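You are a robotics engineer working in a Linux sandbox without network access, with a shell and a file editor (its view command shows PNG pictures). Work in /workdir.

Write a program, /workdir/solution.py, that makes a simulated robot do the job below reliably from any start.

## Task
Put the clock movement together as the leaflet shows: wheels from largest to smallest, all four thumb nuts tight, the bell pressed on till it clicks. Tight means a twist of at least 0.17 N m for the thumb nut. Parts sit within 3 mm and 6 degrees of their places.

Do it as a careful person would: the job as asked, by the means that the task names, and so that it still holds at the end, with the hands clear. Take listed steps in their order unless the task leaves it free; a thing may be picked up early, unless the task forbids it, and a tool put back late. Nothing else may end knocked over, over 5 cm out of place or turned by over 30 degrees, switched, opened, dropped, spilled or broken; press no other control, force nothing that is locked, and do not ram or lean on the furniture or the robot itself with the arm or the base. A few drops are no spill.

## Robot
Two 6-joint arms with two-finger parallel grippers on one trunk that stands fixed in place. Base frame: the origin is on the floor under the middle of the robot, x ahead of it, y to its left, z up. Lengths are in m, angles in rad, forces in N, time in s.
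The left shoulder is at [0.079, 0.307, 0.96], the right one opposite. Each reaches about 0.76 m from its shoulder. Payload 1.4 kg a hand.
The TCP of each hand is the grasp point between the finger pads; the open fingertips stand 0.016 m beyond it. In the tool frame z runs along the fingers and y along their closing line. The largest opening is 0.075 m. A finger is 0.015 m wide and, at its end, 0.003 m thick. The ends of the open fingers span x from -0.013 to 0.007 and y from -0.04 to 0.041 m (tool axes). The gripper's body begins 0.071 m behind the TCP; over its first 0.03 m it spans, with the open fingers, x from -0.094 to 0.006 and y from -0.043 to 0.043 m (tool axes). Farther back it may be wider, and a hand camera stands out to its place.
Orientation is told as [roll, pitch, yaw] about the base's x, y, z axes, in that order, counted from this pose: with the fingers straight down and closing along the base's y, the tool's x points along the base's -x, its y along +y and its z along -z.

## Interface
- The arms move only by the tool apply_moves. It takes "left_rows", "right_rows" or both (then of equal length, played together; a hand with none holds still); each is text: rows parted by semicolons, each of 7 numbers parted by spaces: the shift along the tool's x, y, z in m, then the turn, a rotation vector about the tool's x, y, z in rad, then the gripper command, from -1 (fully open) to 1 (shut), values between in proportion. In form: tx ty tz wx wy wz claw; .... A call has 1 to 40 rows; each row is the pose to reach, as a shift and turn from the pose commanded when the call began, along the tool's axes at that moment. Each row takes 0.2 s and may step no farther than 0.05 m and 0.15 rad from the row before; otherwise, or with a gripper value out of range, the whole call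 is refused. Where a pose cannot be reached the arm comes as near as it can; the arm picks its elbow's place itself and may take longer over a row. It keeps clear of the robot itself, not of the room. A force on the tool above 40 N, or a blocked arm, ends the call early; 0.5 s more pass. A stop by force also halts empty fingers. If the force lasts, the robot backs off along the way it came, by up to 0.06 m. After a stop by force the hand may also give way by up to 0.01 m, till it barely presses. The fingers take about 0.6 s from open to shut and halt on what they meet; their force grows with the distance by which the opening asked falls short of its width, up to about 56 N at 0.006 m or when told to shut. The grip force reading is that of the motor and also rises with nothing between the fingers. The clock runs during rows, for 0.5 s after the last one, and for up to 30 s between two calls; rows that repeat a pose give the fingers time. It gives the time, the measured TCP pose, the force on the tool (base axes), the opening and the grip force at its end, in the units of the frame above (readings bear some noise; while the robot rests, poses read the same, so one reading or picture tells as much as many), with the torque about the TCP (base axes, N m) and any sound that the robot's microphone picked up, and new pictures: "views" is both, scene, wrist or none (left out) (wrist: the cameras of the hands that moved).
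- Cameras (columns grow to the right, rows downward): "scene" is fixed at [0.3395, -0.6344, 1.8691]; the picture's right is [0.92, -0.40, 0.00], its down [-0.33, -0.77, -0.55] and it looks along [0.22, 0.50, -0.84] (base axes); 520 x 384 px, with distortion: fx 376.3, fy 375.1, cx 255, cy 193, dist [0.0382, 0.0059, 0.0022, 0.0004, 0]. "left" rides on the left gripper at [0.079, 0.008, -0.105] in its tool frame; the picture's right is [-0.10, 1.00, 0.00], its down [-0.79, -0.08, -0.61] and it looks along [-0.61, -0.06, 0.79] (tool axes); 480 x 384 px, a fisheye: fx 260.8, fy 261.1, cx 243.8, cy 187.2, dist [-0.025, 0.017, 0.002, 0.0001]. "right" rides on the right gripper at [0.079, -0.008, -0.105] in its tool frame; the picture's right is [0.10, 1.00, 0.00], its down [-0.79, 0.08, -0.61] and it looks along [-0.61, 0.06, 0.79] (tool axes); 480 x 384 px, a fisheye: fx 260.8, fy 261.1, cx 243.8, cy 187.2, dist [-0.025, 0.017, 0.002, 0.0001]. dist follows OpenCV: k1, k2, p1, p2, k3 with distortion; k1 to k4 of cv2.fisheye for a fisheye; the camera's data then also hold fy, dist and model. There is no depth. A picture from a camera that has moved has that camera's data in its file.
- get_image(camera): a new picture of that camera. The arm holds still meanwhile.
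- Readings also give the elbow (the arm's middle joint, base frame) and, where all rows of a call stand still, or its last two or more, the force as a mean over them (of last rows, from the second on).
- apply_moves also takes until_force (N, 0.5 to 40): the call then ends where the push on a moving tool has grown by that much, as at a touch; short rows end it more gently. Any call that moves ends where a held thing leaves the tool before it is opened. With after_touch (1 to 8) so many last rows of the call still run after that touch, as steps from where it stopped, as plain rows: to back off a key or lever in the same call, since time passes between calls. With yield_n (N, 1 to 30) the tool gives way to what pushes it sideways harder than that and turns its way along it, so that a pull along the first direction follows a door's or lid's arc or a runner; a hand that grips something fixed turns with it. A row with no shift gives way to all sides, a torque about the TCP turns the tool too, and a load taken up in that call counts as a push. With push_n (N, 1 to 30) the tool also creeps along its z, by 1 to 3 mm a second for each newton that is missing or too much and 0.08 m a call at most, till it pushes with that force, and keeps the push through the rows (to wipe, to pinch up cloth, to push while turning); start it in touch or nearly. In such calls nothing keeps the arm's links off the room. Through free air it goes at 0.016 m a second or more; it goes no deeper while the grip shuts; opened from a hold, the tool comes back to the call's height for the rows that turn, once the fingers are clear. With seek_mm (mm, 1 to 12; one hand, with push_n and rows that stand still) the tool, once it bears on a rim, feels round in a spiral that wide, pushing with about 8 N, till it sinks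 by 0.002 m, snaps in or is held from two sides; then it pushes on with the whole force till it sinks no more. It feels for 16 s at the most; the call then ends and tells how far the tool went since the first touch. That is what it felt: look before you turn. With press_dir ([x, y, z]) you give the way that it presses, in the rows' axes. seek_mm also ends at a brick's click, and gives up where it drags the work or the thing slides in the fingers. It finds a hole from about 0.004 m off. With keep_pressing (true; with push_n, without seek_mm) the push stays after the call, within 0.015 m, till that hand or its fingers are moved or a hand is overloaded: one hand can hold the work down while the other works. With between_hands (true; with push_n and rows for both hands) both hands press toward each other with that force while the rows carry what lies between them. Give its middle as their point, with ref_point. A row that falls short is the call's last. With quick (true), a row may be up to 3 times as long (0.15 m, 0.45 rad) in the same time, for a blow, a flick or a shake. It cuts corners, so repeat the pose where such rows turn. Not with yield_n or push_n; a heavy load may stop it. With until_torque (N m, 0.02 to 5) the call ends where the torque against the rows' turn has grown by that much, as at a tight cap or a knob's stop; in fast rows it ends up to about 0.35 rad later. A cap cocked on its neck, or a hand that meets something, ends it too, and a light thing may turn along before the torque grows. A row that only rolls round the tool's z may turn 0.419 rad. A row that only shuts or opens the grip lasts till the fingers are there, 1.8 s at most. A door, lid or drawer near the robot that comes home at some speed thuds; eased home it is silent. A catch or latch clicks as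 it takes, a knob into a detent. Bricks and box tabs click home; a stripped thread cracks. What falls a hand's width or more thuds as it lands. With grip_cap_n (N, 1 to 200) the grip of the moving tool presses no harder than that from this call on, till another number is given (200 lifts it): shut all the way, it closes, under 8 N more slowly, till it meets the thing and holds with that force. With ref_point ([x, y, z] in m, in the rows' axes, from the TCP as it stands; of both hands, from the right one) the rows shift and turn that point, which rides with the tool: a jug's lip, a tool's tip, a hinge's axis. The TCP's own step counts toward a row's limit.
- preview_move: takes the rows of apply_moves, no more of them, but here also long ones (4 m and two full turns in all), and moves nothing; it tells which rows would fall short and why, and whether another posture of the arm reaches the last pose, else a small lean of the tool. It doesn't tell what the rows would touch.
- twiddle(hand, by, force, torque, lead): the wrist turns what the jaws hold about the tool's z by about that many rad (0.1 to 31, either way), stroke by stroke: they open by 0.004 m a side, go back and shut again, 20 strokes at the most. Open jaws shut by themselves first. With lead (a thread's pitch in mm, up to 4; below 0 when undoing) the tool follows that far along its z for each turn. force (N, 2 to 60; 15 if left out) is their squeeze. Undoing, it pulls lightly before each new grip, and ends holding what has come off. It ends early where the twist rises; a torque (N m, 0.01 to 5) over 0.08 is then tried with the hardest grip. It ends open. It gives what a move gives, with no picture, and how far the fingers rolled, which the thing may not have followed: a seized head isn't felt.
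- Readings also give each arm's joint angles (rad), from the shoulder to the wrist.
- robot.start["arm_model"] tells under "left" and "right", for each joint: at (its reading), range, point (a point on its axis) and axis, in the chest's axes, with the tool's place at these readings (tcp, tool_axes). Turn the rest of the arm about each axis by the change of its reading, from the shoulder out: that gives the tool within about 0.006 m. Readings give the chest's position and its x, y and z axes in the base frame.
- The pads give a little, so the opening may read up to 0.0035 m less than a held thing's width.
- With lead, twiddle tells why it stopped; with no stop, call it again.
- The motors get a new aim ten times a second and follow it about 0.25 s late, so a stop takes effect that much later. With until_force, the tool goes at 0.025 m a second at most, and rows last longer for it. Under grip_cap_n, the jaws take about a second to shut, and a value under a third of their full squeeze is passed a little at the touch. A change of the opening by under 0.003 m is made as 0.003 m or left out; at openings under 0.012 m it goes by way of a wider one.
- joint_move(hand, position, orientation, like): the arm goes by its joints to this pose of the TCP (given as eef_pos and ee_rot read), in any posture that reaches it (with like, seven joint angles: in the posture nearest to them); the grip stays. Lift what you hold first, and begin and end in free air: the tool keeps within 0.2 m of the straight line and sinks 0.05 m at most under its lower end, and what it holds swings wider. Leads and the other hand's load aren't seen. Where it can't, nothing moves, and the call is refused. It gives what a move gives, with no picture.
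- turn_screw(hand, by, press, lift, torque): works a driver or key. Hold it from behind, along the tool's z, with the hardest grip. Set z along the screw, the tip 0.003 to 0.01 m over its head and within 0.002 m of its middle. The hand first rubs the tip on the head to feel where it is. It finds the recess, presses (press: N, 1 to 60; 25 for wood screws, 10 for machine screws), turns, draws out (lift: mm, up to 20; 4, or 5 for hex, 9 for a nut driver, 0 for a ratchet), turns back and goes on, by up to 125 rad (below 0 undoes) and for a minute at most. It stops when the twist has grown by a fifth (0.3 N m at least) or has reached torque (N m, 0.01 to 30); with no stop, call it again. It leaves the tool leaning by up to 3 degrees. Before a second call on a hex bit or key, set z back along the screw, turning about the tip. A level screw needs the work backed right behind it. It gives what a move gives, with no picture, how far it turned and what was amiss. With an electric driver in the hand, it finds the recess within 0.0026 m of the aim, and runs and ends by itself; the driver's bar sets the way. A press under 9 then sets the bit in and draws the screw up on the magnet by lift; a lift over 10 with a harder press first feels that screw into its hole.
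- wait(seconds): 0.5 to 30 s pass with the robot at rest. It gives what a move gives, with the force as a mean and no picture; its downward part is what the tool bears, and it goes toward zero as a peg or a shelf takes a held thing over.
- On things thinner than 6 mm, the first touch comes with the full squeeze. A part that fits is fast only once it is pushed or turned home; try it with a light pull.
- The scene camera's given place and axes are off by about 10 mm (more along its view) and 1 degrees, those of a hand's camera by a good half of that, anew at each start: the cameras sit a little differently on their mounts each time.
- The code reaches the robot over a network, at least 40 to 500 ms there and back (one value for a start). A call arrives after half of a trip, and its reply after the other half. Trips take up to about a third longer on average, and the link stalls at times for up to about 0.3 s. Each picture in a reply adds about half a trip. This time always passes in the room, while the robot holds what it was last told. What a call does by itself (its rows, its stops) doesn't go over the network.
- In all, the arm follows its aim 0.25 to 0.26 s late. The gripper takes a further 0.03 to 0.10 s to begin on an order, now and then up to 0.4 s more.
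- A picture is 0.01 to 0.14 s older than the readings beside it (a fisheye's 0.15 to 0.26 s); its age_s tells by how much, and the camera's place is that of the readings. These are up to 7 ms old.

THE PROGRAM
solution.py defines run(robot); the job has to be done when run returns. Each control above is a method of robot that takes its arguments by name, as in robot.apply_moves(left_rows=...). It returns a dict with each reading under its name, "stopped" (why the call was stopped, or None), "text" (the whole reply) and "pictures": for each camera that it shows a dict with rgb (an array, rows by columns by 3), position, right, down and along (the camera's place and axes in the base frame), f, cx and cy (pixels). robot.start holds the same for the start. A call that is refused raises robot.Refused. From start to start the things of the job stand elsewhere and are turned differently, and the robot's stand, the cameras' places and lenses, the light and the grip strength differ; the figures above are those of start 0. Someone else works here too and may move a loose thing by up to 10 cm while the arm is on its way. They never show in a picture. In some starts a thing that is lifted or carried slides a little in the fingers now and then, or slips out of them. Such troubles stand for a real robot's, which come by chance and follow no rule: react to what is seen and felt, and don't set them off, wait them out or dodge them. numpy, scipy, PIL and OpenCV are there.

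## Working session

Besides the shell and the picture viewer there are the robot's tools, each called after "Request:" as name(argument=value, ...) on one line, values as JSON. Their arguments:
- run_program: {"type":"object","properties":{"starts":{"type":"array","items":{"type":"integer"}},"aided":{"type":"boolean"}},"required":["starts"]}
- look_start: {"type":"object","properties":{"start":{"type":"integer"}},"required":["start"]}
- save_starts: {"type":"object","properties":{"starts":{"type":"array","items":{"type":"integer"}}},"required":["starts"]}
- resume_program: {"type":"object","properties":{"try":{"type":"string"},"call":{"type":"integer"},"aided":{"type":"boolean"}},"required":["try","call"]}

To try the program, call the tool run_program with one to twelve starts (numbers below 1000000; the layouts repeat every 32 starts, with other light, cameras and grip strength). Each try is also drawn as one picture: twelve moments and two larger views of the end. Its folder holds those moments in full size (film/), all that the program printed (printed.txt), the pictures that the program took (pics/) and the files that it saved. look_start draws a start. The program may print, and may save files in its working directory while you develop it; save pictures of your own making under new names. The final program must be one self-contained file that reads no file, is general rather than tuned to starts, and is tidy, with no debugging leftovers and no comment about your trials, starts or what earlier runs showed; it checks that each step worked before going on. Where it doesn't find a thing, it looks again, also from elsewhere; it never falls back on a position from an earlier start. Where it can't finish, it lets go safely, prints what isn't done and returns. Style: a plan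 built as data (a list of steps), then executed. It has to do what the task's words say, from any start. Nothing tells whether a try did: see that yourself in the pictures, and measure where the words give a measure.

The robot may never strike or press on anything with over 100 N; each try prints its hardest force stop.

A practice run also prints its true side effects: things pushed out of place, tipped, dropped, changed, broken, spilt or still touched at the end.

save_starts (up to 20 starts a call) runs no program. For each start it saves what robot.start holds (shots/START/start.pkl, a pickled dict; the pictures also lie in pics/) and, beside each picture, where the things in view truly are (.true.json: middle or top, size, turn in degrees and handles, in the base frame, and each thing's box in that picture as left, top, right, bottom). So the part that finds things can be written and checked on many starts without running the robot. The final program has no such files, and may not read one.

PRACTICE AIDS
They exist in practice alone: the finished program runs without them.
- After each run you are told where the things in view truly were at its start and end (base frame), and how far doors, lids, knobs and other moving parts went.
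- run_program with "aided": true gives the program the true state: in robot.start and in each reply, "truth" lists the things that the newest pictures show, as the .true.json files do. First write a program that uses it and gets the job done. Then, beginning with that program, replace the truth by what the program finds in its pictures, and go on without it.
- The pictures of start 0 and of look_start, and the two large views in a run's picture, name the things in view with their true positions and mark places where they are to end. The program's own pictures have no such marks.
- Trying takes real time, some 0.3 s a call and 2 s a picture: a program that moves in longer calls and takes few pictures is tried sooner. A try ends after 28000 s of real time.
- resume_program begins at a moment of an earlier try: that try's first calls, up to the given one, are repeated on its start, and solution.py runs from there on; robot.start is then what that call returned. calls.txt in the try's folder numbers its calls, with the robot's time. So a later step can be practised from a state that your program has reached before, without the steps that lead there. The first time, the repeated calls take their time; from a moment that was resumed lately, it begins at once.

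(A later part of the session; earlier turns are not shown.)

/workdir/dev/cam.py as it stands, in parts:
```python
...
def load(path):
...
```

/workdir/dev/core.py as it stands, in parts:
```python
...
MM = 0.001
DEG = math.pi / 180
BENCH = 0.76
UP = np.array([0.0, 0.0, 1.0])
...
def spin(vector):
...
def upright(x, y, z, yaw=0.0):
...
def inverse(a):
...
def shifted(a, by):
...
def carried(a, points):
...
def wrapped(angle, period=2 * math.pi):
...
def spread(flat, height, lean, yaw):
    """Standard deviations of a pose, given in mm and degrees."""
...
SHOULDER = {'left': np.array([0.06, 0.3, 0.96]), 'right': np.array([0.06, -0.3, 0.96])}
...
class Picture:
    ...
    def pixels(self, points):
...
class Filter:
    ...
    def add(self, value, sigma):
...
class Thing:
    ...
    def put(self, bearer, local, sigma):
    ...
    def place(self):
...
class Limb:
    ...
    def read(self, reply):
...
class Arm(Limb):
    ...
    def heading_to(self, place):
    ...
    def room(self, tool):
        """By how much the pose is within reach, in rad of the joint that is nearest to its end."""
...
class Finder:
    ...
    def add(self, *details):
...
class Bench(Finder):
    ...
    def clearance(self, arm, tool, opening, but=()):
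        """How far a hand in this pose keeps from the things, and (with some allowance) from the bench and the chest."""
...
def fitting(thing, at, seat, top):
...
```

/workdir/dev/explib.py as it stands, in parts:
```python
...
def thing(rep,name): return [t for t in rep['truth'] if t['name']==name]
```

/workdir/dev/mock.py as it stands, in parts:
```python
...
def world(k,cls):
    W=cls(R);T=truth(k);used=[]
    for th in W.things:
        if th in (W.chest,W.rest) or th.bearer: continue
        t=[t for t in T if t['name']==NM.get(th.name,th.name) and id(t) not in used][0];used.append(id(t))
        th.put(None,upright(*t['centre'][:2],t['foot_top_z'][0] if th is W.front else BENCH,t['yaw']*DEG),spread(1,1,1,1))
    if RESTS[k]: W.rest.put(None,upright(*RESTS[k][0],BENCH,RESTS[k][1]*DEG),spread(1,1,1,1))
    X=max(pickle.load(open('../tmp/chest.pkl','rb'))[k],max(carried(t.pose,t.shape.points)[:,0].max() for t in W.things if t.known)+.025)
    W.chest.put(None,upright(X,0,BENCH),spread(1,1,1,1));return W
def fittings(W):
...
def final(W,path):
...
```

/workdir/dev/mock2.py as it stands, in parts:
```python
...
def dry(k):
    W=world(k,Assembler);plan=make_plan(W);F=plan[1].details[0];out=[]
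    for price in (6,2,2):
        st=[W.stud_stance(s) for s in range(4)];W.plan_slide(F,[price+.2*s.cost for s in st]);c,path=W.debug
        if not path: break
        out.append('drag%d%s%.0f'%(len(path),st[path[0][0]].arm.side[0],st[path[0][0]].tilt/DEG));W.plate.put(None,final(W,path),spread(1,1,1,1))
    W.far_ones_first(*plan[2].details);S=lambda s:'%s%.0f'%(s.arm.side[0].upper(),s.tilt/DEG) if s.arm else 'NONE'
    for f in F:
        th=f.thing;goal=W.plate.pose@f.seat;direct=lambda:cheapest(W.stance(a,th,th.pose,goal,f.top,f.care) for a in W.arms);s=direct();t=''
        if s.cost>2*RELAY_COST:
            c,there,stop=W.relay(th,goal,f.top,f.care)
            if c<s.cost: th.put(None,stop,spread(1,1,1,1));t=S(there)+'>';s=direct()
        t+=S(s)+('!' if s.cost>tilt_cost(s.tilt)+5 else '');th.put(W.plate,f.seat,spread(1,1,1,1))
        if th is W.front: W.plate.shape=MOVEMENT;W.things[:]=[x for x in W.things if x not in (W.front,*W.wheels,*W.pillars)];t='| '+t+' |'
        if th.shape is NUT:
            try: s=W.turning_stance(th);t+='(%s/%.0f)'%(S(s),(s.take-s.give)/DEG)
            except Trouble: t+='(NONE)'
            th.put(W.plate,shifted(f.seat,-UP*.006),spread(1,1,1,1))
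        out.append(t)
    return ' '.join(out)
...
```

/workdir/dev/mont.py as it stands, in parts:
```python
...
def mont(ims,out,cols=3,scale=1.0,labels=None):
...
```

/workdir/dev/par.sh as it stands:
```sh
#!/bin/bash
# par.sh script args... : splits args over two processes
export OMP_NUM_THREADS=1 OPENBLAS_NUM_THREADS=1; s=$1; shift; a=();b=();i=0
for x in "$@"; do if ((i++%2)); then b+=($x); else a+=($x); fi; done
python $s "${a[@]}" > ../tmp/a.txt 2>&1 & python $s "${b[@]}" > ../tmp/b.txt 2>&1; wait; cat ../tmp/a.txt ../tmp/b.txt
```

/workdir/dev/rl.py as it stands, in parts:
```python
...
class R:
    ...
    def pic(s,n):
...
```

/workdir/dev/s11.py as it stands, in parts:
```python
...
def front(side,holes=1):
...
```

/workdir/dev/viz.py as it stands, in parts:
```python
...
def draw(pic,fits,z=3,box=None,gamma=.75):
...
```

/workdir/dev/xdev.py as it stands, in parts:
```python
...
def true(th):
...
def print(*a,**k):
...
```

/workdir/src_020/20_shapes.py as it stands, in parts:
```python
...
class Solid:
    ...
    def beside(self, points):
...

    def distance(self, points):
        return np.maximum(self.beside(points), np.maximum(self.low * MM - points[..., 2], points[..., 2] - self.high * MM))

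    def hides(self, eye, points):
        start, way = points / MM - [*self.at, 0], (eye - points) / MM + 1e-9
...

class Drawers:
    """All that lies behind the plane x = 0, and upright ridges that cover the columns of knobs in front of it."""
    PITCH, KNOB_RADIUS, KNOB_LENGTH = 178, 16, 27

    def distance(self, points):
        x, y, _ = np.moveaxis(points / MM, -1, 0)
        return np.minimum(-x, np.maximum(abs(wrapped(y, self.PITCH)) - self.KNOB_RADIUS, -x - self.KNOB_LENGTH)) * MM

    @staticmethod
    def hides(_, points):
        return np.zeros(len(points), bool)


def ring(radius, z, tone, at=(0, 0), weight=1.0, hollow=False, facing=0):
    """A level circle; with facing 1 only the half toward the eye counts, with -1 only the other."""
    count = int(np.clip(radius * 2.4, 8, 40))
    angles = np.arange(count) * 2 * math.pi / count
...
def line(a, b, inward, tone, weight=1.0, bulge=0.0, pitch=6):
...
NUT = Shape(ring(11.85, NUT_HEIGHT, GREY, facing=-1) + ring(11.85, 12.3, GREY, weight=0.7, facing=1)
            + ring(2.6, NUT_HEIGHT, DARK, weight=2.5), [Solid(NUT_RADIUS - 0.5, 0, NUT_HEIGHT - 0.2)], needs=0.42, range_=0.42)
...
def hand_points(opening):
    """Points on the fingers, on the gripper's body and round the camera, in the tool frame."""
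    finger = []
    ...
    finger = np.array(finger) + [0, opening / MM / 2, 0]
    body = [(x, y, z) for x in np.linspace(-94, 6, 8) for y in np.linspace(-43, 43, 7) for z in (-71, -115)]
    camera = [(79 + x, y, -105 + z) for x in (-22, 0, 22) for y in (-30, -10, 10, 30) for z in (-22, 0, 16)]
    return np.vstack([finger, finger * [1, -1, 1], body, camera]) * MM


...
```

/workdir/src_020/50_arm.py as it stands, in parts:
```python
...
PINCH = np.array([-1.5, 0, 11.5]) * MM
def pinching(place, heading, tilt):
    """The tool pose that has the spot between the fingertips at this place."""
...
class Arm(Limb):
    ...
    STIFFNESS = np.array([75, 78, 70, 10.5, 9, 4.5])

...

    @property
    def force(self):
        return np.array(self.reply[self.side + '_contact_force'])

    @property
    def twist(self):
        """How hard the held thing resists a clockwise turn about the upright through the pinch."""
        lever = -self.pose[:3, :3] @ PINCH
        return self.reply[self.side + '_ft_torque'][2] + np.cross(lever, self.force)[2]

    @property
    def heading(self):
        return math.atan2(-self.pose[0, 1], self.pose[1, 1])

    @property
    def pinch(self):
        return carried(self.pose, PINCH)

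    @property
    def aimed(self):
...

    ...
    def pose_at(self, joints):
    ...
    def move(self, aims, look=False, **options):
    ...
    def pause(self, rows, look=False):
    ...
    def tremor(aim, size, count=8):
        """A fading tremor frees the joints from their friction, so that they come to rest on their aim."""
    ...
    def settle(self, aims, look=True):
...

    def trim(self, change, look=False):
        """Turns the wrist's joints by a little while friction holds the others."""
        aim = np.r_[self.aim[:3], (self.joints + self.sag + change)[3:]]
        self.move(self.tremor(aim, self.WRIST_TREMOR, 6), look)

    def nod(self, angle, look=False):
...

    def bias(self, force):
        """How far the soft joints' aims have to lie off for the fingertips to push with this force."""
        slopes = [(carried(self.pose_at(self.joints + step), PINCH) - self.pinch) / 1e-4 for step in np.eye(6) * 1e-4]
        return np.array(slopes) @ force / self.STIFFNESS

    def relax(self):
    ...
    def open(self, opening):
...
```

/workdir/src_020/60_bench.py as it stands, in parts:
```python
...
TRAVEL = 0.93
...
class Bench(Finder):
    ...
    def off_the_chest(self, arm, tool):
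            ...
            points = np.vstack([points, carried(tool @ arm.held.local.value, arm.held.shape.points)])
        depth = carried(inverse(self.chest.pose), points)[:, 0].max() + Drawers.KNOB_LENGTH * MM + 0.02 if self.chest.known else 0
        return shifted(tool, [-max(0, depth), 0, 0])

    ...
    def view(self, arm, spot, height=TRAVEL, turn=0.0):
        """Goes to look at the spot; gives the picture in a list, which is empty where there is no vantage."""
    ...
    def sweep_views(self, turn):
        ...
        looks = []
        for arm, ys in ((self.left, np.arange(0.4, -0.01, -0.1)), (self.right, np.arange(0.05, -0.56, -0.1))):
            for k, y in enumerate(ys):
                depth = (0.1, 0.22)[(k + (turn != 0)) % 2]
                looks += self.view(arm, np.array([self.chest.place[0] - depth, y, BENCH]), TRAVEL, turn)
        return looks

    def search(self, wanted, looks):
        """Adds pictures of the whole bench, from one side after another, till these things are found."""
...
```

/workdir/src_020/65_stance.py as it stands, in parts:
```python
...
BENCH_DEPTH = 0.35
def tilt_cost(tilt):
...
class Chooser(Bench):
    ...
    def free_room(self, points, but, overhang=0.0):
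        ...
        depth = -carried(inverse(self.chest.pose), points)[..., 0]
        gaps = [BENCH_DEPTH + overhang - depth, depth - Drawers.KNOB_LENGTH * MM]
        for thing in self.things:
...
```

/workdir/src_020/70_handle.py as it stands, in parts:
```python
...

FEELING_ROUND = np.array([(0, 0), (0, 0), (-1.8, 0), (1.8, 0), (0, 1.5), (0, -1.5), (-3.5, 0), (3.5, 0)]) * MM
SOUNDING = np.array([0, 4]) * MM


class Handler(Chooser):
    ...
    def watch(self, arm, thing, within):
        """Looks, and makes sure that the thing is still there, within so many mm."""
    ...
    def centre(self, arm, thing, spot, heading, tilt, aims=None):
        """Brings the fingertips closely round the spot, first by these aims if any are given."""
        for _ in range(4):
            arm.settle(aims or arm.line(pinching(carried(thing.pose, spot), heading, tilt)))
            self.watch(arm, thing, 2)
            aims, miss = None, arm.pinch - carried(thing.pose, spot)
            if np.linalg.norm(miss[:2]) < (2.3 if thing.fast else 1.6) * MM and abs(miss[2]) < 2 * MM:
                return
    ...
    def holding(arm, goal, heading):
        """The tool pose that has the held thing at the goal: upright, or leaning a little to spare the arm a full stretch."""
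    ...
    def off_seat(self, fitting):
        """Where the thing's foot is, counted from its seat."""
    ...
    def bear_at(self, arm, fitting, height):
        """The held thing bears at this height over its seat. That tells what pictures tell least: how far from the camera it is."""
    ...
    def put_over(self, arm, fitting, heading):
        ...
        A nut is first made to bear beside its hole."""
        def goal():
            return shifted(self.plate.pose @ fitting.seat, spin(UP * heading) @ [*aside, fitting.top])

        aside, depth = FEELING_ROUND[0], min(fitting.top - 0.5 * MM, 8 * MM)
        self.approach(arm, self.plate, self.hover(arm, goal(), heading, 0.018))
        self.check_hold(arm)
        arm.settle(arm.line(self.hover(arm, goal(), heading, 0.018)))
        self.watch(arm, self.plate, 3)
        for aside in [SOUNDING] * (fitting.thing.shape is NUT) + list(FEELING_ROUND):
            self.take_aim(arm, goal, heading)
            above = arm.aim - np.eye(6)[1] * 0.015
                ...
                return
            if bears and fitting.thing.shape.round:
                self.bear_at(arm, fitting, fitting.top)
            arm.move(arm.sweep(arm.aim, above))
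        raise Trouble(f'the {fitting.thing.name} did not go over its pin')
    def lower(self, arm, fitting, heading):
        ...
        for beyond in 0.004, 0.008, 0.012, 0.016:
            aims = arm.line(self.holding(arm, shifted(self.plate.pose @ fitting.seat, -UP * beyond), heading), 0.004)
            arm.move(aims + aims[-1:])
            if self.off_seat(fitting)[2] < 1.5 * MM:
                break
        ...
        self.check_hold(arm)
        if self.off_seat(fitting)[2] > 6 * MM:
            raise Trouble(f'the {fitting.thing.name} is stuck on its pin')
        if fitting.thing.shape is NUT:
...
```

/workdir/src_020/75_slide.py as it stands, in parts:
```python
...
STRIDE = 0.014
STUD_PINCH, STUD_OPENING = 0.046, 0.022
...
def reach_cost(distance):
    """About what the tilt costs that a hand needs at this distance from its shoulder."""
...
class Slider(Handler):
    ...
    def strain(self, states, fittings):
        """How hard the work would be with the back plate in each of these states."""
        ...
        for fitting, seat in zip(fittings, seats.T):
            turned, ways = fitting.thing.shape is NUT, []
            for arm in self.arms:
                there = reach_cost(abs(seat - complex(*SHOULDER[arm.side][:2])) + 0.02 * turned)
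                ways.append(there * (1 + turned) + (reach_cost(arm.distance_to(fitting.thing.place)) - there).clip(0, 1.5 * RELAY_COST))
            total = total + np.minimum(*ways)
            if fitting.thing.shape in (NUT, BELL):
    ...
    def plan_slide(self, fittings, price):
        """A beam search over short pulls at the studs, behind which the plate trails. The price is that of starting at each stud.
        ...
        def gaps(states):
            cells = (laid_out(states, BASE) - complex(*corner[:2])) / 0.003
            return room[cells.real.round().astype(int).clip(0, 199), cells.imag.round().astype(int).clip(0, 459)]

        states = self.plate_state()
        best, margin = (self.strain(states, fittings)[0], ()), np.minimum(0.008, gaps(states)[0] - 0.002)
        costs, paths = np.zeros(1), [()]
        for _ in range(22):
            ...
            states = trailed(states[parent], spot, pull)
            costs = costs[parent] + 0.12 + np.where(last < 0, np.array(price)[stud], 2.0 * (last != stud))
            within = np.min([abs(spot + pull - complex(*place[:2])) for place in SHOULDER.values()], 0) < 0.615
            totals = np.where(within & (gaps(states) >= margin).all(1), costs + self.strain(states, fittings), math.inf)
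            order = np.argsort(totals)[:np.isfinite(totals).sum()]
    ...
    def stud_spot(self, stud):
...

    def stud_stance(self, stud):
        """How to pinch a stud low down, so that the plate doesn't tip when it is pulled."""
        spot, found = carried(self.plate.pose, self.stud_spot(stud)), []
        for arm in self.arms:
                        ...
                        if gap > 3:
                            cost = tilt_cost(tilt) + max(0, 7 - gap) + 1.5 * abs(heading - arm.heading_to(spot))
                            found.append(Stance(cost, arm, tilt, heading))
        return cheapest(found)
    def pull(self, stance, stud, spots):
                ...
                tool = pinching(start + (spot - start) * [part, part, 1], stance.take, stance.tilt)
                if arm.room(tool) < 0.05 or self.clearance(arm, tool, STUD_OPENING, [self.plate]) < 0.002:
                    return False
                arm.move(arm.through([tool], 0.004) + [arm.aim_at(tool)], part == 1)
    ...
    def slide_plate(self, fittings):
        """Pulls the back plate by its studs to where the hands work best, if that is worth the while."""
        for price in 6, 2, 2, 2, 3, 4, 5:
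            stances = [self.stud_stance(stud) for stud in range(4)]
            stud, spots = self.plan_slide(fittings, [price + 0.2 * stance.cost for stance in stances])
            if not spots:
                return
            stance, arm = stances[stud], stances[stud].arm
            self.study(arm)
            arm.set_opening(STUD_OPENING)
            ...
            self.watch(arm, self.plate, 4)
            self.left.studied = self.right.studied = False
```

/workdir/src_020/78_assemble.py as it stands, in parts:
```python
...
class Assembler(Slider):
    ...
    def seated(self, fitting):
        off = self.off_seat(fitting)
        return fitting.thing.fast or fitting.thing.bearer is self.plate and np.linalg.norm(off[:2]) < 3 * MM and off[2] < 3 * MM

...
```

```bash
cd /workdir; cp -r src src_020b 2>/dev/null; python - <<'E'
import re
def sub(f,a,b,n=1):
    p='/workdir/src/'+f;s=open(p).read();assert s.count(a)>=1,(f,a);assert n==0 or s.count(a)==n,(f,a,s.count(a));open(p,'w').write(s.replace(a,b))
# ---- shapes
sub('20_shapes.py','''    def distance(self, points):
        return np.maximum(self.beside(points), np.maximum(self.low * MM - points[..., 2], points[..., 2] - self.high * MM))
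''','''    def distance(self, points):
        """How far the points lie beside it or above it; what is under it can't be reached from above."""
        return np.maximum(self.beside(points), points[..., 2] - self.high * MM)
''')
sub('20_shapes.py','''class Drawers:
    """All that lies behind the plane x = 0, and upright ridges that cover the columns of knobs in front of it."""
    PITCH, KNOB_RADIUS, KNOB_LENGTH = 178, 16, 27

    def distance(self, points):
        x, y, _ = np.moveaxis(points / MM, -1, 0)
        return np.minimum(-x, np.maximum(abs(wrapped(y, self.PITCH)) - self.KNOB_RADIUS, -x - self.KNOB_LENGTH)) * MM
''','''class Drawers:
    """All that lies behind the plane x = 0, and in front of it: the top board's rim, upright ridges that cover the
    columns of knobs, and the fan beside the chest."""
    PITCH, KNOB_RADIUS, KNOB_LENGTH, RIM, RIM_LEVEL = 178, 16, 27, 17, 230
    FAN_X, FAN_Y, FAN_Z = -165, -490, 130

    def distance(self, points):
        x, y, z = np.moveaxis(points / MM, -1, 0)
        knobs = np.maximum(abs(wrapped(y, self.PITCH)) - self.KNOB_RADIUS, -x - self.KNOB_LENGTH)
        fan = np.max([self.FAN_X - x, y - self.FAN_Y, self.FAN_Z - z], 0)
        return np.min([-x - self.RIM * (z > self.RIM_LEVEL), knobs, fan], 0) * MM

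    def intrusion(self, points):
        """How far the points have to be drawn back to pass along the front."""
        return (points[:, 0] - np.where(points[:, 1] < (self.FAN_Y + 15) * MM, self.FAN_X, -self.KNOB_LENGTH) * MM).max()
''')
sub('20_shapes.py','''    body = [(x, y, z) for x in np.linspace(-94, 6, 8) for y in np.linspace(-43, 43, 7) for z in (-71, -115)]
    camera = [(79 + x, y, -105 + z) for x in (-22, 0, 22) for y in (-30, -10, 10, 30) for z in (-22, 0, 16)]
''','''    body = [(x, y, z) for z, count in ((-71, 11), (-115, 5)) for x in np.linspace(-94, 6, count) for y in np.linspace(-43, 43, count)]
    camera = [(x, y, z) for y in np.linspace(-30, 30, 8)
              for x, z in [(x, -89) for x in np.linspace(57, 101, 6)] + [(101, z) for z in (-101, -114, -127)]]
''')
# ---- bench
sub('60_bench.py','''        depth = carried(inverse(self.chest.pose), points)[:, 0].max() + Drawers.KNOB_LENGTH * MM + 0.02 if self.chest.known else 0
''','''        depth = Drawers().intrusion(carried(inverse(self.chest.pose), points)) + 0.02 if self.chest.known else 0
''')
sub('60_bench.py','''        for arm, ys in ((self.left, np.arange(0.4, -0.01, -0.1)), (self.right, np.arange(0.05, -0.56, -0.1))):
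            for k, y in enumerate(ys):
                depth = (0.1, 0.22)[(k + (turn != 0)) % 2]
                looks += self.view(arm, np.array([self.chest.place[0] - depth, y, BENCH]), TRAVEL, turn)
        return looks
''','''        for k, across in enumerate(np.linspace(0.46, -0.42, 12)):
            depth = (0.1, 0.22)[(k + (turn != 0)) % 2]
            spot = self.chest.place + [-depth, across, 0]
            looks += self.view(self.left if spot[1] > 0 else self.right, spot, TRAVEL, turn)
        return looks
''')
# ---- arm
sub('50_arm.py','''    def bias(self, force):
        """How far the soft joints' aims have to lie off for the fingertips to push with this force."""
        slopes = [(carried(self.pose_at(self.joints + step), PINCH) - self.pinch) / 1e-4 for step in np.eye(6) * 1e-4]
        return np.array(slopes) @ force / self.STIFFNESS
''','''    @property
    def levers(self):
        """How each joint moves the fingertips."""
        return np.array([(carried(self.pose_at(self.joints + step), PINCH) - self.pinch) / 1e-4 for step in np.eye(6) * 1e-4])

    def creep(self, place):
        """Takes the fingertips the last millimetres: by the wrist, and by the shoulder step by step against its friction."""
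        for _ in range(6):
            if np.linalg.norm(place - self.pinch) < 0.9 * MM:
                break
            shoulder, pitch, sway = np.linalg.solve(self.levers[[1, 3, 4]].T, place - self.pinch).clip(-0.03, 0.03)
            self.aim_error = shoulder
            self.trim(np.array([0, shoulder, 0, pitch, sway, 0]))
        self.pause(1, True)

    def bias(self, force):
        """How far the soft joints' aims have to lie off for the fingertips to push with this force."""
        return self.levers @ force / self.STIFFNESS
''')
sub('50_arm.py','            self.aim_error = shoulder\n','')
sub('50_arm.py','''    def trim(self, change, look=False):
        """Turns the wrist's joints by a little while friction holds the others."""
        aim = np.r_[self.aim[:3], (self.joints + self.sag + change)[3:]]
        self.move(self.tremor(aim, self.WRIST_TREMOR, 6), look)
''','''    def trim(self, change):
        """Turns joints by a little; a tremor frees those of the wrist, and friction holds the others that are not to turn."""
        aim = np.r_[self.aim[:3], (self.joints + self.sag)[3:]] + change
        self.move(self.tremor(aim, self.WRIST_TREMOR, 6))
''')
# ---- handle
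sub('70_handle.py','''        for _ in range(4):
            arm.settle(aims or arm.line(pinching(carried(thing.pose, spot), heading, tilt)))
            self.watch(arm, thing, 2)
            aims, miss = None, arm.pinch - carried(thing.pose, spot)
''','''        miss = np.ones(3)
        for _ in range(5):
            if np.linalg.norm(miss) > 7 * MM:
                arm.settle(aims or arm.line(pinching(carried(thing.pose, spot), heading, tilt)))
            else:
                arm.creep(carried(thing.pose, spot))
            self.watch(arm, thing, 2)
            aims, miss = None, arm.pinch - carried(thing.pose, spot)
''')
sub('70_handle.py','''            aims = arm.line(self.holding(arm, shifted(self.plate.pose @ fitting.seat, -UP * beyond), heading), 0.004)
            arm.move(aims + aims[-1:])
''','''            aims = arm.line(self.holding(arm, shifted(self.plate.pose @ fitting.seat, -UP * beyond), heading), 0.004)
            arm.move(aims + (arm.tremor(aims[-1], arm.WRIST_TREMOR, 6) if beyond > 0.01 else aims[-1:]))
''')
sub('70_handle.py','''        if self.off_seat(fitting)[2] > 6 * MM:
''','''        if self.off_seat(fitting)[2] > max(6 * MM, fitting.top / 2):
''')
sub('70_handle.py','''FEELING_ROUND = np.array([(0, 0), (0, 0), (-1.8, 0), (1.8, 0), (0, 1.5), (0, -1.5), (-3.5, 0), (3.5, 0)]) * MM
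''','''FEELING_ROUND = np.array([(0, 0), (0, 0), (-1.8, 0), (1.8, 0), (0, 1.5), (0, -1.5), (-3.5, 0), (3.5, 0)]) * MM
FEELING_CLOSELY = np.array([(0, 0), (0, 0), (0, 0), (-1.1, 0), (1.1, 0), (0, 1.1), (0, -1.1), (0, 0), (-2, 0), (2, 0)]) * MM
''')
sub('70_handle.py','''        def goal():
            return shifted(self.plate.pose @ fitting.seat, spin(UP * heading) @ [*aside, fitting.top])

        aside, depth = FEELING_ROUND[0], min(fitting.top - 0.5 * MM, 8 * MM)
''','''        def goal():
            return shifted(self.plate.pose @ fitting.seat, spin(UP * heading) @ [*aside, fitting.top] - drift)

        shape, depth = fitting.thing.shape, min(fitting.top - 0.5 * MM, 8 * MM)
        aside, drift = np.zeros(2), np.zeros(3)
''')
sub('70_handle.py','''        for aside in [SOUNDING] * (fitting.thing.shape is NUT) + list(FEELING_ROUND):
''','''        for aside in [SOUNDING] * (shape is NUT) + list(FEELING_ROUND if shape.round else FEELING_CLOSELY):
''')
sub('70_handle.py','''            if bears and fitting.thing.shape.round:
                self.bear_at(arm, fitting, fitting.top)
''','''            if bears and shape.round:
                self.bear_at(arm, fitting, fitting.top)
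            elif bears:
                drift = (0.5 * (drift + arm.held.place - goal()[:3, 3]) * [1, 1, 0]).clip(-2.5 * MM, 2.5 * MM)
''')
sub('78_assemble.py','''np.linalg.norm(off[:2]) < 3 * MM and off[2] < 3 * MM''','''np.linalg.norm(off[:2]) < 5 * MM and off[2] < 4.5 * MM''')
E
grep -n "trim(" src/*.py; grep -h -m1 "stock" runs/0{17,18,19,20}*/log.txt /dev/null | head -0; python - <<'E'
import glob,re,pickle
Y={}
for f in sorted(glob.glob('/workdir/runs/0[12]*/log.txt')):
    m=re.search(r'cc\[ *(\d+) +(-?\d+)\]',open(f).read())
    if m: Y[int(f.split('start')[1].split('/')[0])%32]=(int(m[1]),int(m[2]))
print(sorted(Y.items()));print(pickle.load(open('/workdir/tmp/chest.pkl','rb')));pickle.dump(Y,open('/workdir/tmp/chesty.pkl','wb'))
E
```

```text
src/50_arm.py:156:    def trim(self, change):
src/50_arm.py:177:            self.trim(np.array([0, shoulder, 0, pitch, sway, 0]))
src/70_handle.py:147:                arm.trim(np.r_[0, 0, 0, -np.linalg.solve(slopes.T @ slopes + damping, slopes.T @ miss).clip(-0.06, 0.06)])
[(0, (726, -182)), (1, (622, -39)), (3, (728, 16)), (5, (617, -36)), (8, (669, -16)), (9, (727, 10)), (10, (784, -79)), (18, (642, -22)), (20, (723, -99)), (23, (633, -73)), (27, (691, -179)), (28, (737, -22)), (29, (676, -70))]
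{0: np.float64(0.7514165362780094), 1: np.float64(0.6241537976468675), 2: np.float64(0.6727191692438742), 3: np.float64(0.7242016823282882), 4: np.float64(0.6011544713295014), 5: np.float64(0.6204371063426176), 6: np.float64(0.6317144787834901), 7: np.float64(0.6911654356234201), 8: np.float64(0.7164704222103602), 9: np.float64(0.7447200716941338), 10: np.float64(0.7850579651150702), 11: np.float64(0.6381735104147592), 12: np.float64(0.5573914994141052), 13: np.float64(0.6795929367049862), 14: np.float64(0.7286055528026454), 15: np.float64(0.6793223332252176), 16: np.float64(0.6949779437371469), 17: np.float64(0.6668010981028645), 18: np.float64(0.6206231185935347), 19: np.float64(0.6255472259874912), 20: np.float64(0.7216426451680327), 21: np.float64(0.6866076018155636), 22: np.float64(0.6984353096566892), 23: np.float64(0.6074420372311601), 24: np.float64(0.6452838504750624), 25: np.float64(0.6545514582207356), 26: np.float64(0.6284753770155646), 27: np.float64(0.6874984264845339), 28: np.float64(0.7544930985561669), 29: np.float64(0.6709778763815707), 30: np.float64(0.6660909113024593), 31: np.float64(0.627624803387442)}
```

```bash
cd /workdir; cat > dev/ed.py <<'E'
def sub(f,a,b,n=1):
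    p='/workdir/src/'+f;s=open(p).read();assert s.count(a)>=1,(f,a);assert n==0 or s.count(a)==n,(f,a,s.count(a));open(p,'w').write(s.replace(a,b))
E
cd dev; python - <<'E'
from ed import sub
sub('65_stance.py','gaps = [BENCH_DEPTH + overhang - depth, depth - Drawers.KNOB_LENGTH * MM]','gaps = [BENCH_DEPTH + overhang - depth, depth + overhang - Drawers.KNOB_LENGTH * MM]')
sub('75_slide.py','''            turned, ways = fitting.thing.shape is NUT, []
            for arm in self.arms:
                there = reach_cost(abs(seat - complex(*SHOULDER[arm.side][:2])) + 0.02 * turned)
''','''            turned, ways = fitting.thing.shape is NUT, []
            cramped = reach_cost(0.72 - 2 * (self.chest.place[0] - seat.real))
            for arm in self.arms:
                there = np.maximum(cramped, reach_cost(abs(seat - complex(*SHOULDER[arm.side][:2])) + 0.02 * turned))
''')
sub('75_slide.py','''        best, margin = (self.strain(states, fittings)[0], ()), np.minimum(0.008, gaps(states)[0] - 0.002)
''','''        best, margin = (self.strain(states, fittings)[0], ()), min(0.002, gaps(states)[0] - 0.003)
''')
sub('75_slide.py','''            return room[cells.real.round().astype(int).clip(0, 199), cells.imag.round().astype(int).clip(0, 459)]
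''','''            return room[cells.real.round().astype(int).clip(0, 199), cells.imag.round().astype(int).clip(0, 459)].min(1)
''')
sub('75_slide.py','''            costs = costs[parent] + 0.12 + np.where(last < 0, np.array(price)[stud], 2.0 * (last != stud))
''','''            gap = gaps(states)
            costs = costs[parent] + 0.12 + 150 * (0.009 - gap).clip(0) + np.where(last < 0, np.array(price)[stud], 2.0 * (last != stud))
''')
sub('75_slide.py','within & (gaps(states) >= margin).all(1)','within & (gap >= margin)')
sub('75_slide.py','''    def stud_stance(self, stud):
        """How to pinch a stud low down, so that the plate doesn't tip when it is pulled."""
''','''    def can_pull(self, arm, tool):
        return arm.room(tool) > 0.05 and self.clearance(arm, tool, STUD_OPENING, [self.plate]) > 0.002

    def stud_stance(self, stud, spots=()):
        """How to pinch a stud low down, so that the plate doesn't tip, and so that it can be pulled to the most of these spots."""
''')
sub('75_slide.py','''                            cost = tilt_cost(tilt) + max(0, 7 - gap) + 1.5 * abs(heading - arm.heading_to(spot))
''','''                            reached = sum(1 for _ in takewhile(lambda to: self.can_pull(arm, pinching(to, heading, tilt)), spots))
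                            cost = (tilt_cost(tilt) + max(0, 7 - gap) + 1.5 * abs(heading - arm.heading_to(spot))
                                    + 30 * (1 / (1 + reached) - 1 / (1 + len(spots))))
''')
sub('75_slide.py','''                if arm.room(tool) < 0.05 or self.clearance(arm, tool, STUD_OPENING, [self.plate]) < 0.002:
''','''                if not self.can_pull(arm, tool):
''')
sub('75_slide.py','''        for price in 6, 2, 2, 2, 3, 4, 5:
            stances = [self.stud_stance(stud) for stud in range(4)]
            stud, spots = self.plan_slide(fittings, [price + 0.2 * stance.cost for stance in stances])
            if not spots:
                return
            stance, arm = stances[stud], stances[stud].arm
''','''        useless = []
        for price in 6, 2, 2, 2, 3, 3, 4, 5, 6:
            prices = [math.inf if stud in useless else price + 0.2 * self.stud_stance(stud).cost for stud in range(4)]
            stud, spots = self.plan_slide(fittings, prices)
            if not spots:
                return
            stance, start = self.stud_stance(stud, spots[:8]), carried(self.plate.pose, self.stud_spot(stud))
            arm = stance.arm
''')
sub('75_slide.py','''            self.left.studied = self.right.studied = False
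''','''            self.left.studied = self.right.studied = False
            useless = useless + [stud] if np.linalg.norm(carried(self.plate.pose, self.stud_spot(stud)) - start) < STRIDE / 2 else []
''')
s=open('mock.py').read()
s=s.replace("    W.chest.put(None,upright(X,0,BENCH),spread(1,1,1,1));return W","""    ys=[t.place[1] for t in W.things if t.known];Y=min((min(ys)+max(ys))/2-.035,min(ys)+.4);K=pickle.load(open('../tmp/chesty.pkl','rb'))
    if k in K: Y=K[k][1]*MM
    W.chest.put(None,upright(X,Y,BENCH),spread(1,1,1,1));return W""")
open('mock.py','w').write(s)
s=open('mock2.py').read()
a=s.index('    for price in');b=s.index('    W.far_ones')
s=s[:a]+'''    useless=[]
    for price in 6,2,2,2,3,3,4,5,6:
        stud,spots=W.plan_slide(F,[math.inf if s in useless else price+.2*W.stud_stance(s).cost for s in range(4)])
        if not spots: break
        st=W.stud_stance(stud,spots[:8]);n=0
        for _ in range(12):
            ch,spots=W.plan_slide(F,[2.5*(o!=stud) for o in range(4)]);ok=ch==stud
            for p in spots[:3]*ok:
                ok=ok and W.can_pull(st.arm,pinching(p,st.take,st.tilt))
                if ok: W.plate.put(None,final(W,[(stud,complex(*p[:2]))]),spread(1,1,1,1));n+=1
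            if not ok: break
        useless=[] if n else useless+[stud];out.append('%d:%d%s%.0f'%(stud,n,st.arm.side[0],st.tilt/DEG))
    out.append('x%.0f'%(W.plate.place[0]/MM))
'''+s[b:]
open('mock2.py','w').write(s)
E
./build.sh; time ./par.sh mock2.py $(seq 0 31)
```

```text
Traceback (most recent call last):
  File "/workdir/dev/mock2.py", line 32, in <module>
    t0=time.time();print(k,dry(k),'t%.0f'%(time.time()-t0),flush=True)
                           ~~~^^^
  File "/workdir/dev/mock2.py", line 11, in dry
    for p in spots[:3]*ok:
             ~~~~~~~~~^~~
TypeError: can't multiply sequence by non-int of type 'numpy.bool'
1 x375 L8 L8 L8 L8 L8 L11 L8 L8 | R8 | R17(L8/140) R8(L8/140) R8(L8/140) R8(L8/140) R20 t10
Traceback (most recent call last):
  File "/workdir/dev/mock2.py", line 32, in <module>
    t0=time.time();print(k,dry(k),'t%.0f'%(time.time()-t0),flush=True)
                           ~~~^^^
  File "/workdir/dev/mock2.py", line 11, in dry
    for p in spots[:3]*ok:
             ~~~~~~~~~^~~
TypeError: can't multiply sequence by non-int of type 'numpy.bool'
real	0m17.845s
user	0m23.558s
sys	0m1.095s
```

```bash
cd /workdir/dev; sed -i 's/ok=ch==stud/ok=bool(ch==stud)/' mock2.py; time ./par.sh mock2.py $(seq 0 31)
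```

```text
0 2:3l17 x460 L17 L26 R38>R8 L32 R20 L23 L32 L11 | R8 | R35>R8(R8/140) R35>R14(R23/140) R20>R8(R8/140) R8(L8/140) R35>R8 t28
2 0:5r17 3:23r20 x425 L20 L17 L11 R20 R11 L20 L14 L8 | R8 | R29>R8(R8/140) R14(R17/140) R8(R8/140) R8(L8/140) R8 t42
4 0:14r17 3:5l17 x355 L8 L14 L11 R20 R11 L17 L8 L8 | R8 | R23>R8(R8/140) R8(R8/140) R8(L8/140) R8(L8/140) R8 t43
6 x366 L8 L8 L8 L14 L8 L11 L8 L8 | R8 | R35>L8(L8/140) R8(L8/140) R8(L8/140) R8(L8/140) R8 t13
8 0:2l17 2:6l17 3:4l17 x422 L8 L8 L8 L11 L8 L20 L8 L8 | R8 | R29>L8(L8/140) R20>R8(R8/140) R8(L8/140) R8(L8/140) R14 t41
10 3:8l17 2:6l17 x496 L11 L20 L20 L23 L20 L32 L8 L17 | R32 | R44>R35!(L26/120) R20(R23/100) R23!(L8/140) R8(R8/140) R23 t35
12 1:12l17 x305 L8 L8 L8 L8 L8 L8 L8 L8 | R14 | L41>L8(L8/140) R8(L8/140) R8(L8/140) R8(L8/140) R8 t28
14 2:6l17 x435 L17 L17 L17 L20 L26 L11 L17 L8 | R8 | R29>R8(R8/140) R17>L8(L8/140) R8(R8/140) R8(L8/140) R8 t22
16 1:7l17 x423 L11 L17 L20 R17 R14 R20 L8 L17 | R8 | R29>R11(R14/140) R23>R8(R8/140) R8(L8/140) R8(R8/140) R8 t26
18 3:17l17 1:5l17 x395 L8 L8 L8 L8 L8 L8 L8 L8 | R11 | R38>L8(L8/140) R23>L8(L8/140) L8(L8/140) R8(L8/140) R11 t54
20 0:15r29 1:5r17 0:5l17 x455 L14 L8 L8 L11 L26 L11 L14 L8 | R11 | R32>R11(R14/140) R29!(L11/140) R8(R8/140) R14(L8/140) R41>R14 t49
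22 3:8l17 x417 L8 L8 L8 L14 L8 L23 L8 L11 | L38>L14 | R20(L8/140) R14(R8/140) R8(L8/140) R8(L8/140) R8 t23
24 0:9l17 x376 L11 L8 L8 R20 R17 L11 L8 L8 | R8 | R8(R8/140) R8(R8/140) R8(L8/140) R8(L8/140) R8 t18
26 x361 L8 L8 L8 L14 L8 L23 L8 L14 | R20 | R29>R8(L8/140) R8(R8/140) R8(L8/140) R8(R8/140) R8 t10
28 3:12l23 2:6l17 x466 L8 L14 L8 L14 L11 L26 L8 L11 | R17 | R32!(L11/140) R17(R23/120) R20(L8/140) R8(L8/140) R26 t38
30 1:17r26 0:3l17 x415 L11 L8 L8 L8 L8 L23 L8 L11 | R8 | R23!(L8/140) R23>R8(R8/140) R8(L8/140) R8(L8/140) R8 t40
1 x375 L8 L8 L8 L8 L8 L11 L8 L8 | R8 | R17(L8/140) R8(L8/140) R8(L8/140) R8(L8/140) R20 t10
3 3:9l17 x443 L11 L14 L8 L14 L23 L8 L11 L8 | R38>R23 | R23>R8(R11/140) R29>L8(L8/140) R8(R8/140) R14(L8/140) R11 t27
5 2:8r17 1:7l17 2:3l17 x407 L17 L11 L29 L29 L20 L20 L8 L8 | R8 | R29>R11(R14/140) R8(R8/140) R8(L8/140) R8(L8/140) R8 t57
7 2:14r17 x419 L11 L17 L20 L26 R17 L11 L29 L8 | R8 | R26>R8(R8/140) R17(L8/140) R8(R8/140) R8(L8/140) R8 t30
9 1:16l17 0:4l17 x453 L8 L8 L8 L8 L8 L20 L8 L8 | R20 | R47>L8(L8/140) R41>R17(R23/120) R35>L8(L8/140) R20>R8(L8/140) R20 t47
11 2:4l17 1:6l17 x382 L8 L17 L8 L8 L20 L8 L11 L8 | R8 | R32>R8(R8/140) R20>L8(L8/140) R8(L8/140) R8(L8/140) R8 t39
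13 x424 L11 L11 L11 L14 L11 L23 L8 L11 | R17 | R38>L8(L8/140) R8(R8/140) R8(L8/140) R8(R8/140) R8 t10
15 1:15l20 x402 L11 L8 L8 L8 L8 L23 L8 L8 | R29 | R29>L8(L8/140) R8(R8/140) R8(L8/140) R8(L8/140) R8 t25
17 0:17r17 x389 L11 L29 L8 L8 L20 L8 L11 L8 | R8 | R47>R8(R8/140) R14(L8/140) R8(R8/140) R8(L8/140) R32>L8 t31
19 2:8l17 x351 L8 L29 L11 L14 R14 L8 L11 L8 | R26 | R8(R8/140) R8(L8/140) R8(R8/140) R8(L8/140) R32>R8 t22
21 2:3l17 3:13l17 x396 L14 L11 L14 L23 L23 L8 L11 L8 | R17 | R8(R8/140) R14(L8/140) R8(L8/140) R8(L8/140) R8 t32
23 x387 L8 L8 L8 L8 L8 L17 L8 L8 | R26 | R23>L8(L8/140) R8(R8/140) R8(L8/140) R8(L8/140) R47>L8 t15
25 x433 L8 L8 L8 L8 L11 L8 L8 L8 | L17 | R17>L8(L8/140) R14>L8(L8/140) L8(L8/140) R8>L8(L8/140) R26 t22
27 3:9r20 x566 L8>R17 L8>R26 R23 R23 R32 R29 R23 R32 | R17 | R29!(R35/80) R26!(R35/100) R8(R8/140) R29>R8(R8/140) R20 t44
29 2:6l17 1:4l38 2:3l17 1:22l32 x452 L8 L8 L8 L8 L8 L8 L8 L8 | L26 | R8>L8(L8/140) R8>L8(L8/140) R8>L8(L8/140) R8>L8(L8/140) R8>L8 t65
31 1:4l17 x375 L8 L8 L8 L8 R14 L8 L11 L8 | R8 | R41>R8(R8/140) R32>L8(L8/140) R8(R8/140) R8(L8/140) R11 t23
real	8m32.045s
user	16m3.513s
sys	0m38.606s
```

```bash
cd /workdir/dev; cat > s45.py <<'E'
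from rl import *
r=R('020_start104');ims=[]
seen=set()
for n,l in sorted(r.looks.items()):
    for k,t in enumerate(l['things']):
        if t[3] and t[0] in ('bell','pillar','thumb nut','spring barrel','large wheel','middle wheel','small wheel') and t[3][0]>.55:
            at=inverse(l['camera'])@t[1];eye=inverse(at)[:3,3];el=math.atan2(eye[2]-.02,np.hypot(*eye[:2]))/DEG
            seen.add((t[0],round(el+np.linalg.norm(eye)*150),n,k))
for nm in ('bell','pillar','thumb nut','spring barrel','large wheel','middle wheel','small wheel'):
    c=sorted(s for s in seen if s[0]==nm);_,_,n,k=c[0];l=r.looks[n];P=r.pic(n);at=inverse(l['camera'])@l['things'][k][1];p=P.pixels(carried(at,UP*.015)).astype(int);x,y=np.clip(p-40,0,[400,304])
    ims.append(cv2.rotate(draw(P,[],5,(x,y,x+80,y+80)),cv2.ROTATE_180))
mont(ims,'../tmp/m.png',4)
E
python s45.py; python - <<'E'
import json
T=json.load(open('/workdir/shots/0/pics/000_scene.true.json')) if 0 else None
import glob
f=glob.glob('/workdir/shots/0/**/*scene*true.json',recursive=True)[0]
d=json.load(open(f));d=d if isinstance(d,list) else d.get('things',d)
for t in d: print(t['name'],t.get('size'))
E
```

```text
clock back plate [0.164, 0.12, 0.087]
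spring barrel [0.052, 0.049, 0.04]
large wheel [0.045, 0.043, 0.04]
middle wheel [0.037, 0.035, 0.04]
small wheel [0.029, 0.028, 0.04]
blued pillar [0.016, 0.016, 0.042]
blued pillar [0.016, 0.016, 0.042]
blued pillar [0.016, 0.016, 0.042]
blued pillar [0.016, 0.016, 0.042]
clock front plate [0.144, 0.102, 0.033]
thumb nut [0.025, 0.025, 0.014]
thumb nut [0.025, 0.025, 0.014]
thumb nut [0.025, 0.025, 0.014]
thumb nut [0.025, 0.025, 0.014]
copper bell [0.044, 0.042, 0.028]
plate rest [0.08, 0.112, 0.01]
```

View /workdir/tmp/m.png

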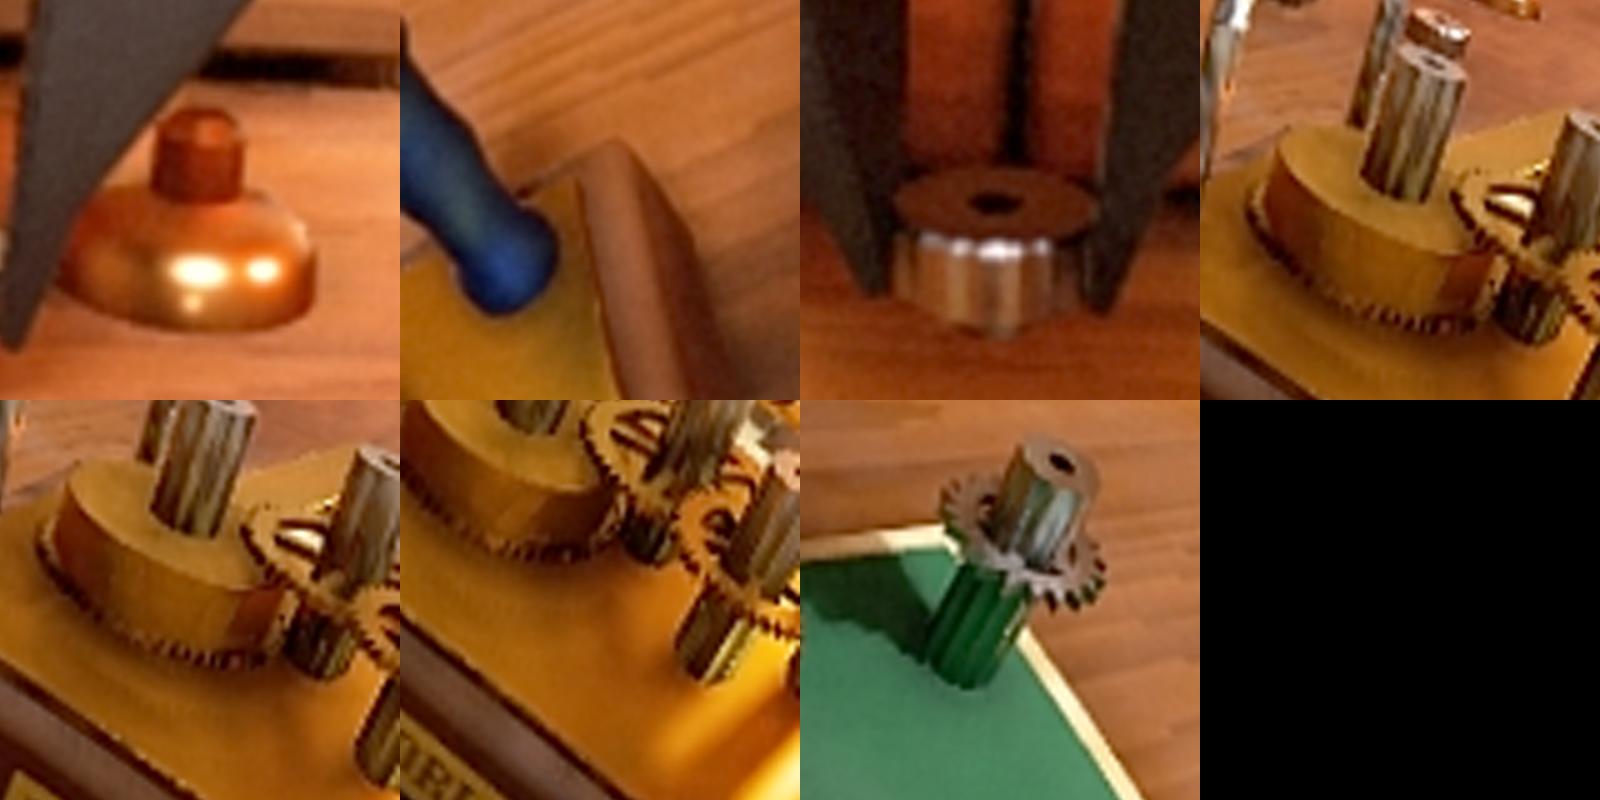

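```bash
cd /workdir/src; grep -n "\.round\b" *.py | grep -v "round()" | cut -c1-190
```

```text
20_shapes.py:117:        self.edges, self.solids, self.round, self.needs, self.share = edges, solids, round_, needs, share
30_vision.py:100:        blur = 1.0 if sizes[0] < 4 or shape.round else 2.0
30_vision.py:148:        reaches = (3, 2, 2) if shape.round else (6, 4, 3, 2, 2)
30_vision.py:163:        pitch = (1.5 if shape.round else 3.5) * MM
30_vision.py:170:        yaws, scores = [0.0] if shape.round else np.arange(0, math.pi, 3 * pitch / (border * pitch) / 2), []
40_belief.py:87:        return spread(min(flat, 0.05) if self.fast else flat, height, lean, 0.01 if self.shape.round else yaw)
45_sight.py:54:            other = self.try_fit(thing, np.hypot(doubt, spread(2, 3, 1.5, 1) * (not thing.shape.round)))
45_sight.py:58:                if not thing.shape.round:
55_find.py:70:                found += look.picture.scan(camera, thing.shape, middle, 0.24, 14 if thing.shape.round else 2)
55_find.py:84:        guesses = self.spots(thing, looks)[:8 if thing.shape.round else 4]
55_find.py:87:        sigma = spread(4, 0.5, 0.3, 0.01) if thing.shape.round else spread(10, 0.5, 0.2, 4)
65_stance.py:63:            for cost, take in takes[:1] if thing.shape.round else takes:
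65_stance.py:66:                    headings = None if thing.shape.round else [bearing + wrapped(take + turn - bearing, math.pi)]
65_stance.py:84:        yaws = [0.0] if thing.shape.round else np.arange(0, 180, 22.5) * DEG
70_handle.py:12:        for thing in sorted(self.things, key=lambda thing: (thing.shape.round, thing is not target, -look.shown(thing))):
70_handle.py:18:                look.see(thing, None if thing.shape.round or thing.bearer else thing.doubt(6, 0.1, 0.1, 3))
70_handle.py:105:        if not arm.held.shape.round:
70_handle.py:125:        turn = 0 if arm.held.shape.round else wrapped(yaw_of(at) - yaw_of(goal), math.pi)
70_handle.py:146:                damping = np.diag([1e-5, 1e-5, 1e-2 if arm.held.shape.round else 1e-5])
70_handle.py:186:        for aside in [SOUNDING] * (shape is NUT) + list(FEELING_ROUND if shape.round else FEELING_CLOSELY):
70_handle.py:195:            if bears and shape.round:
70_handle.py:221:        turn = 0 if thing.shape.round else round((yaw_of(thing.pose) - yaw_of(self.plate.pose)) / math.pi) * math.pi
70_handle.py:255:        if arm.held.shape.round:
```

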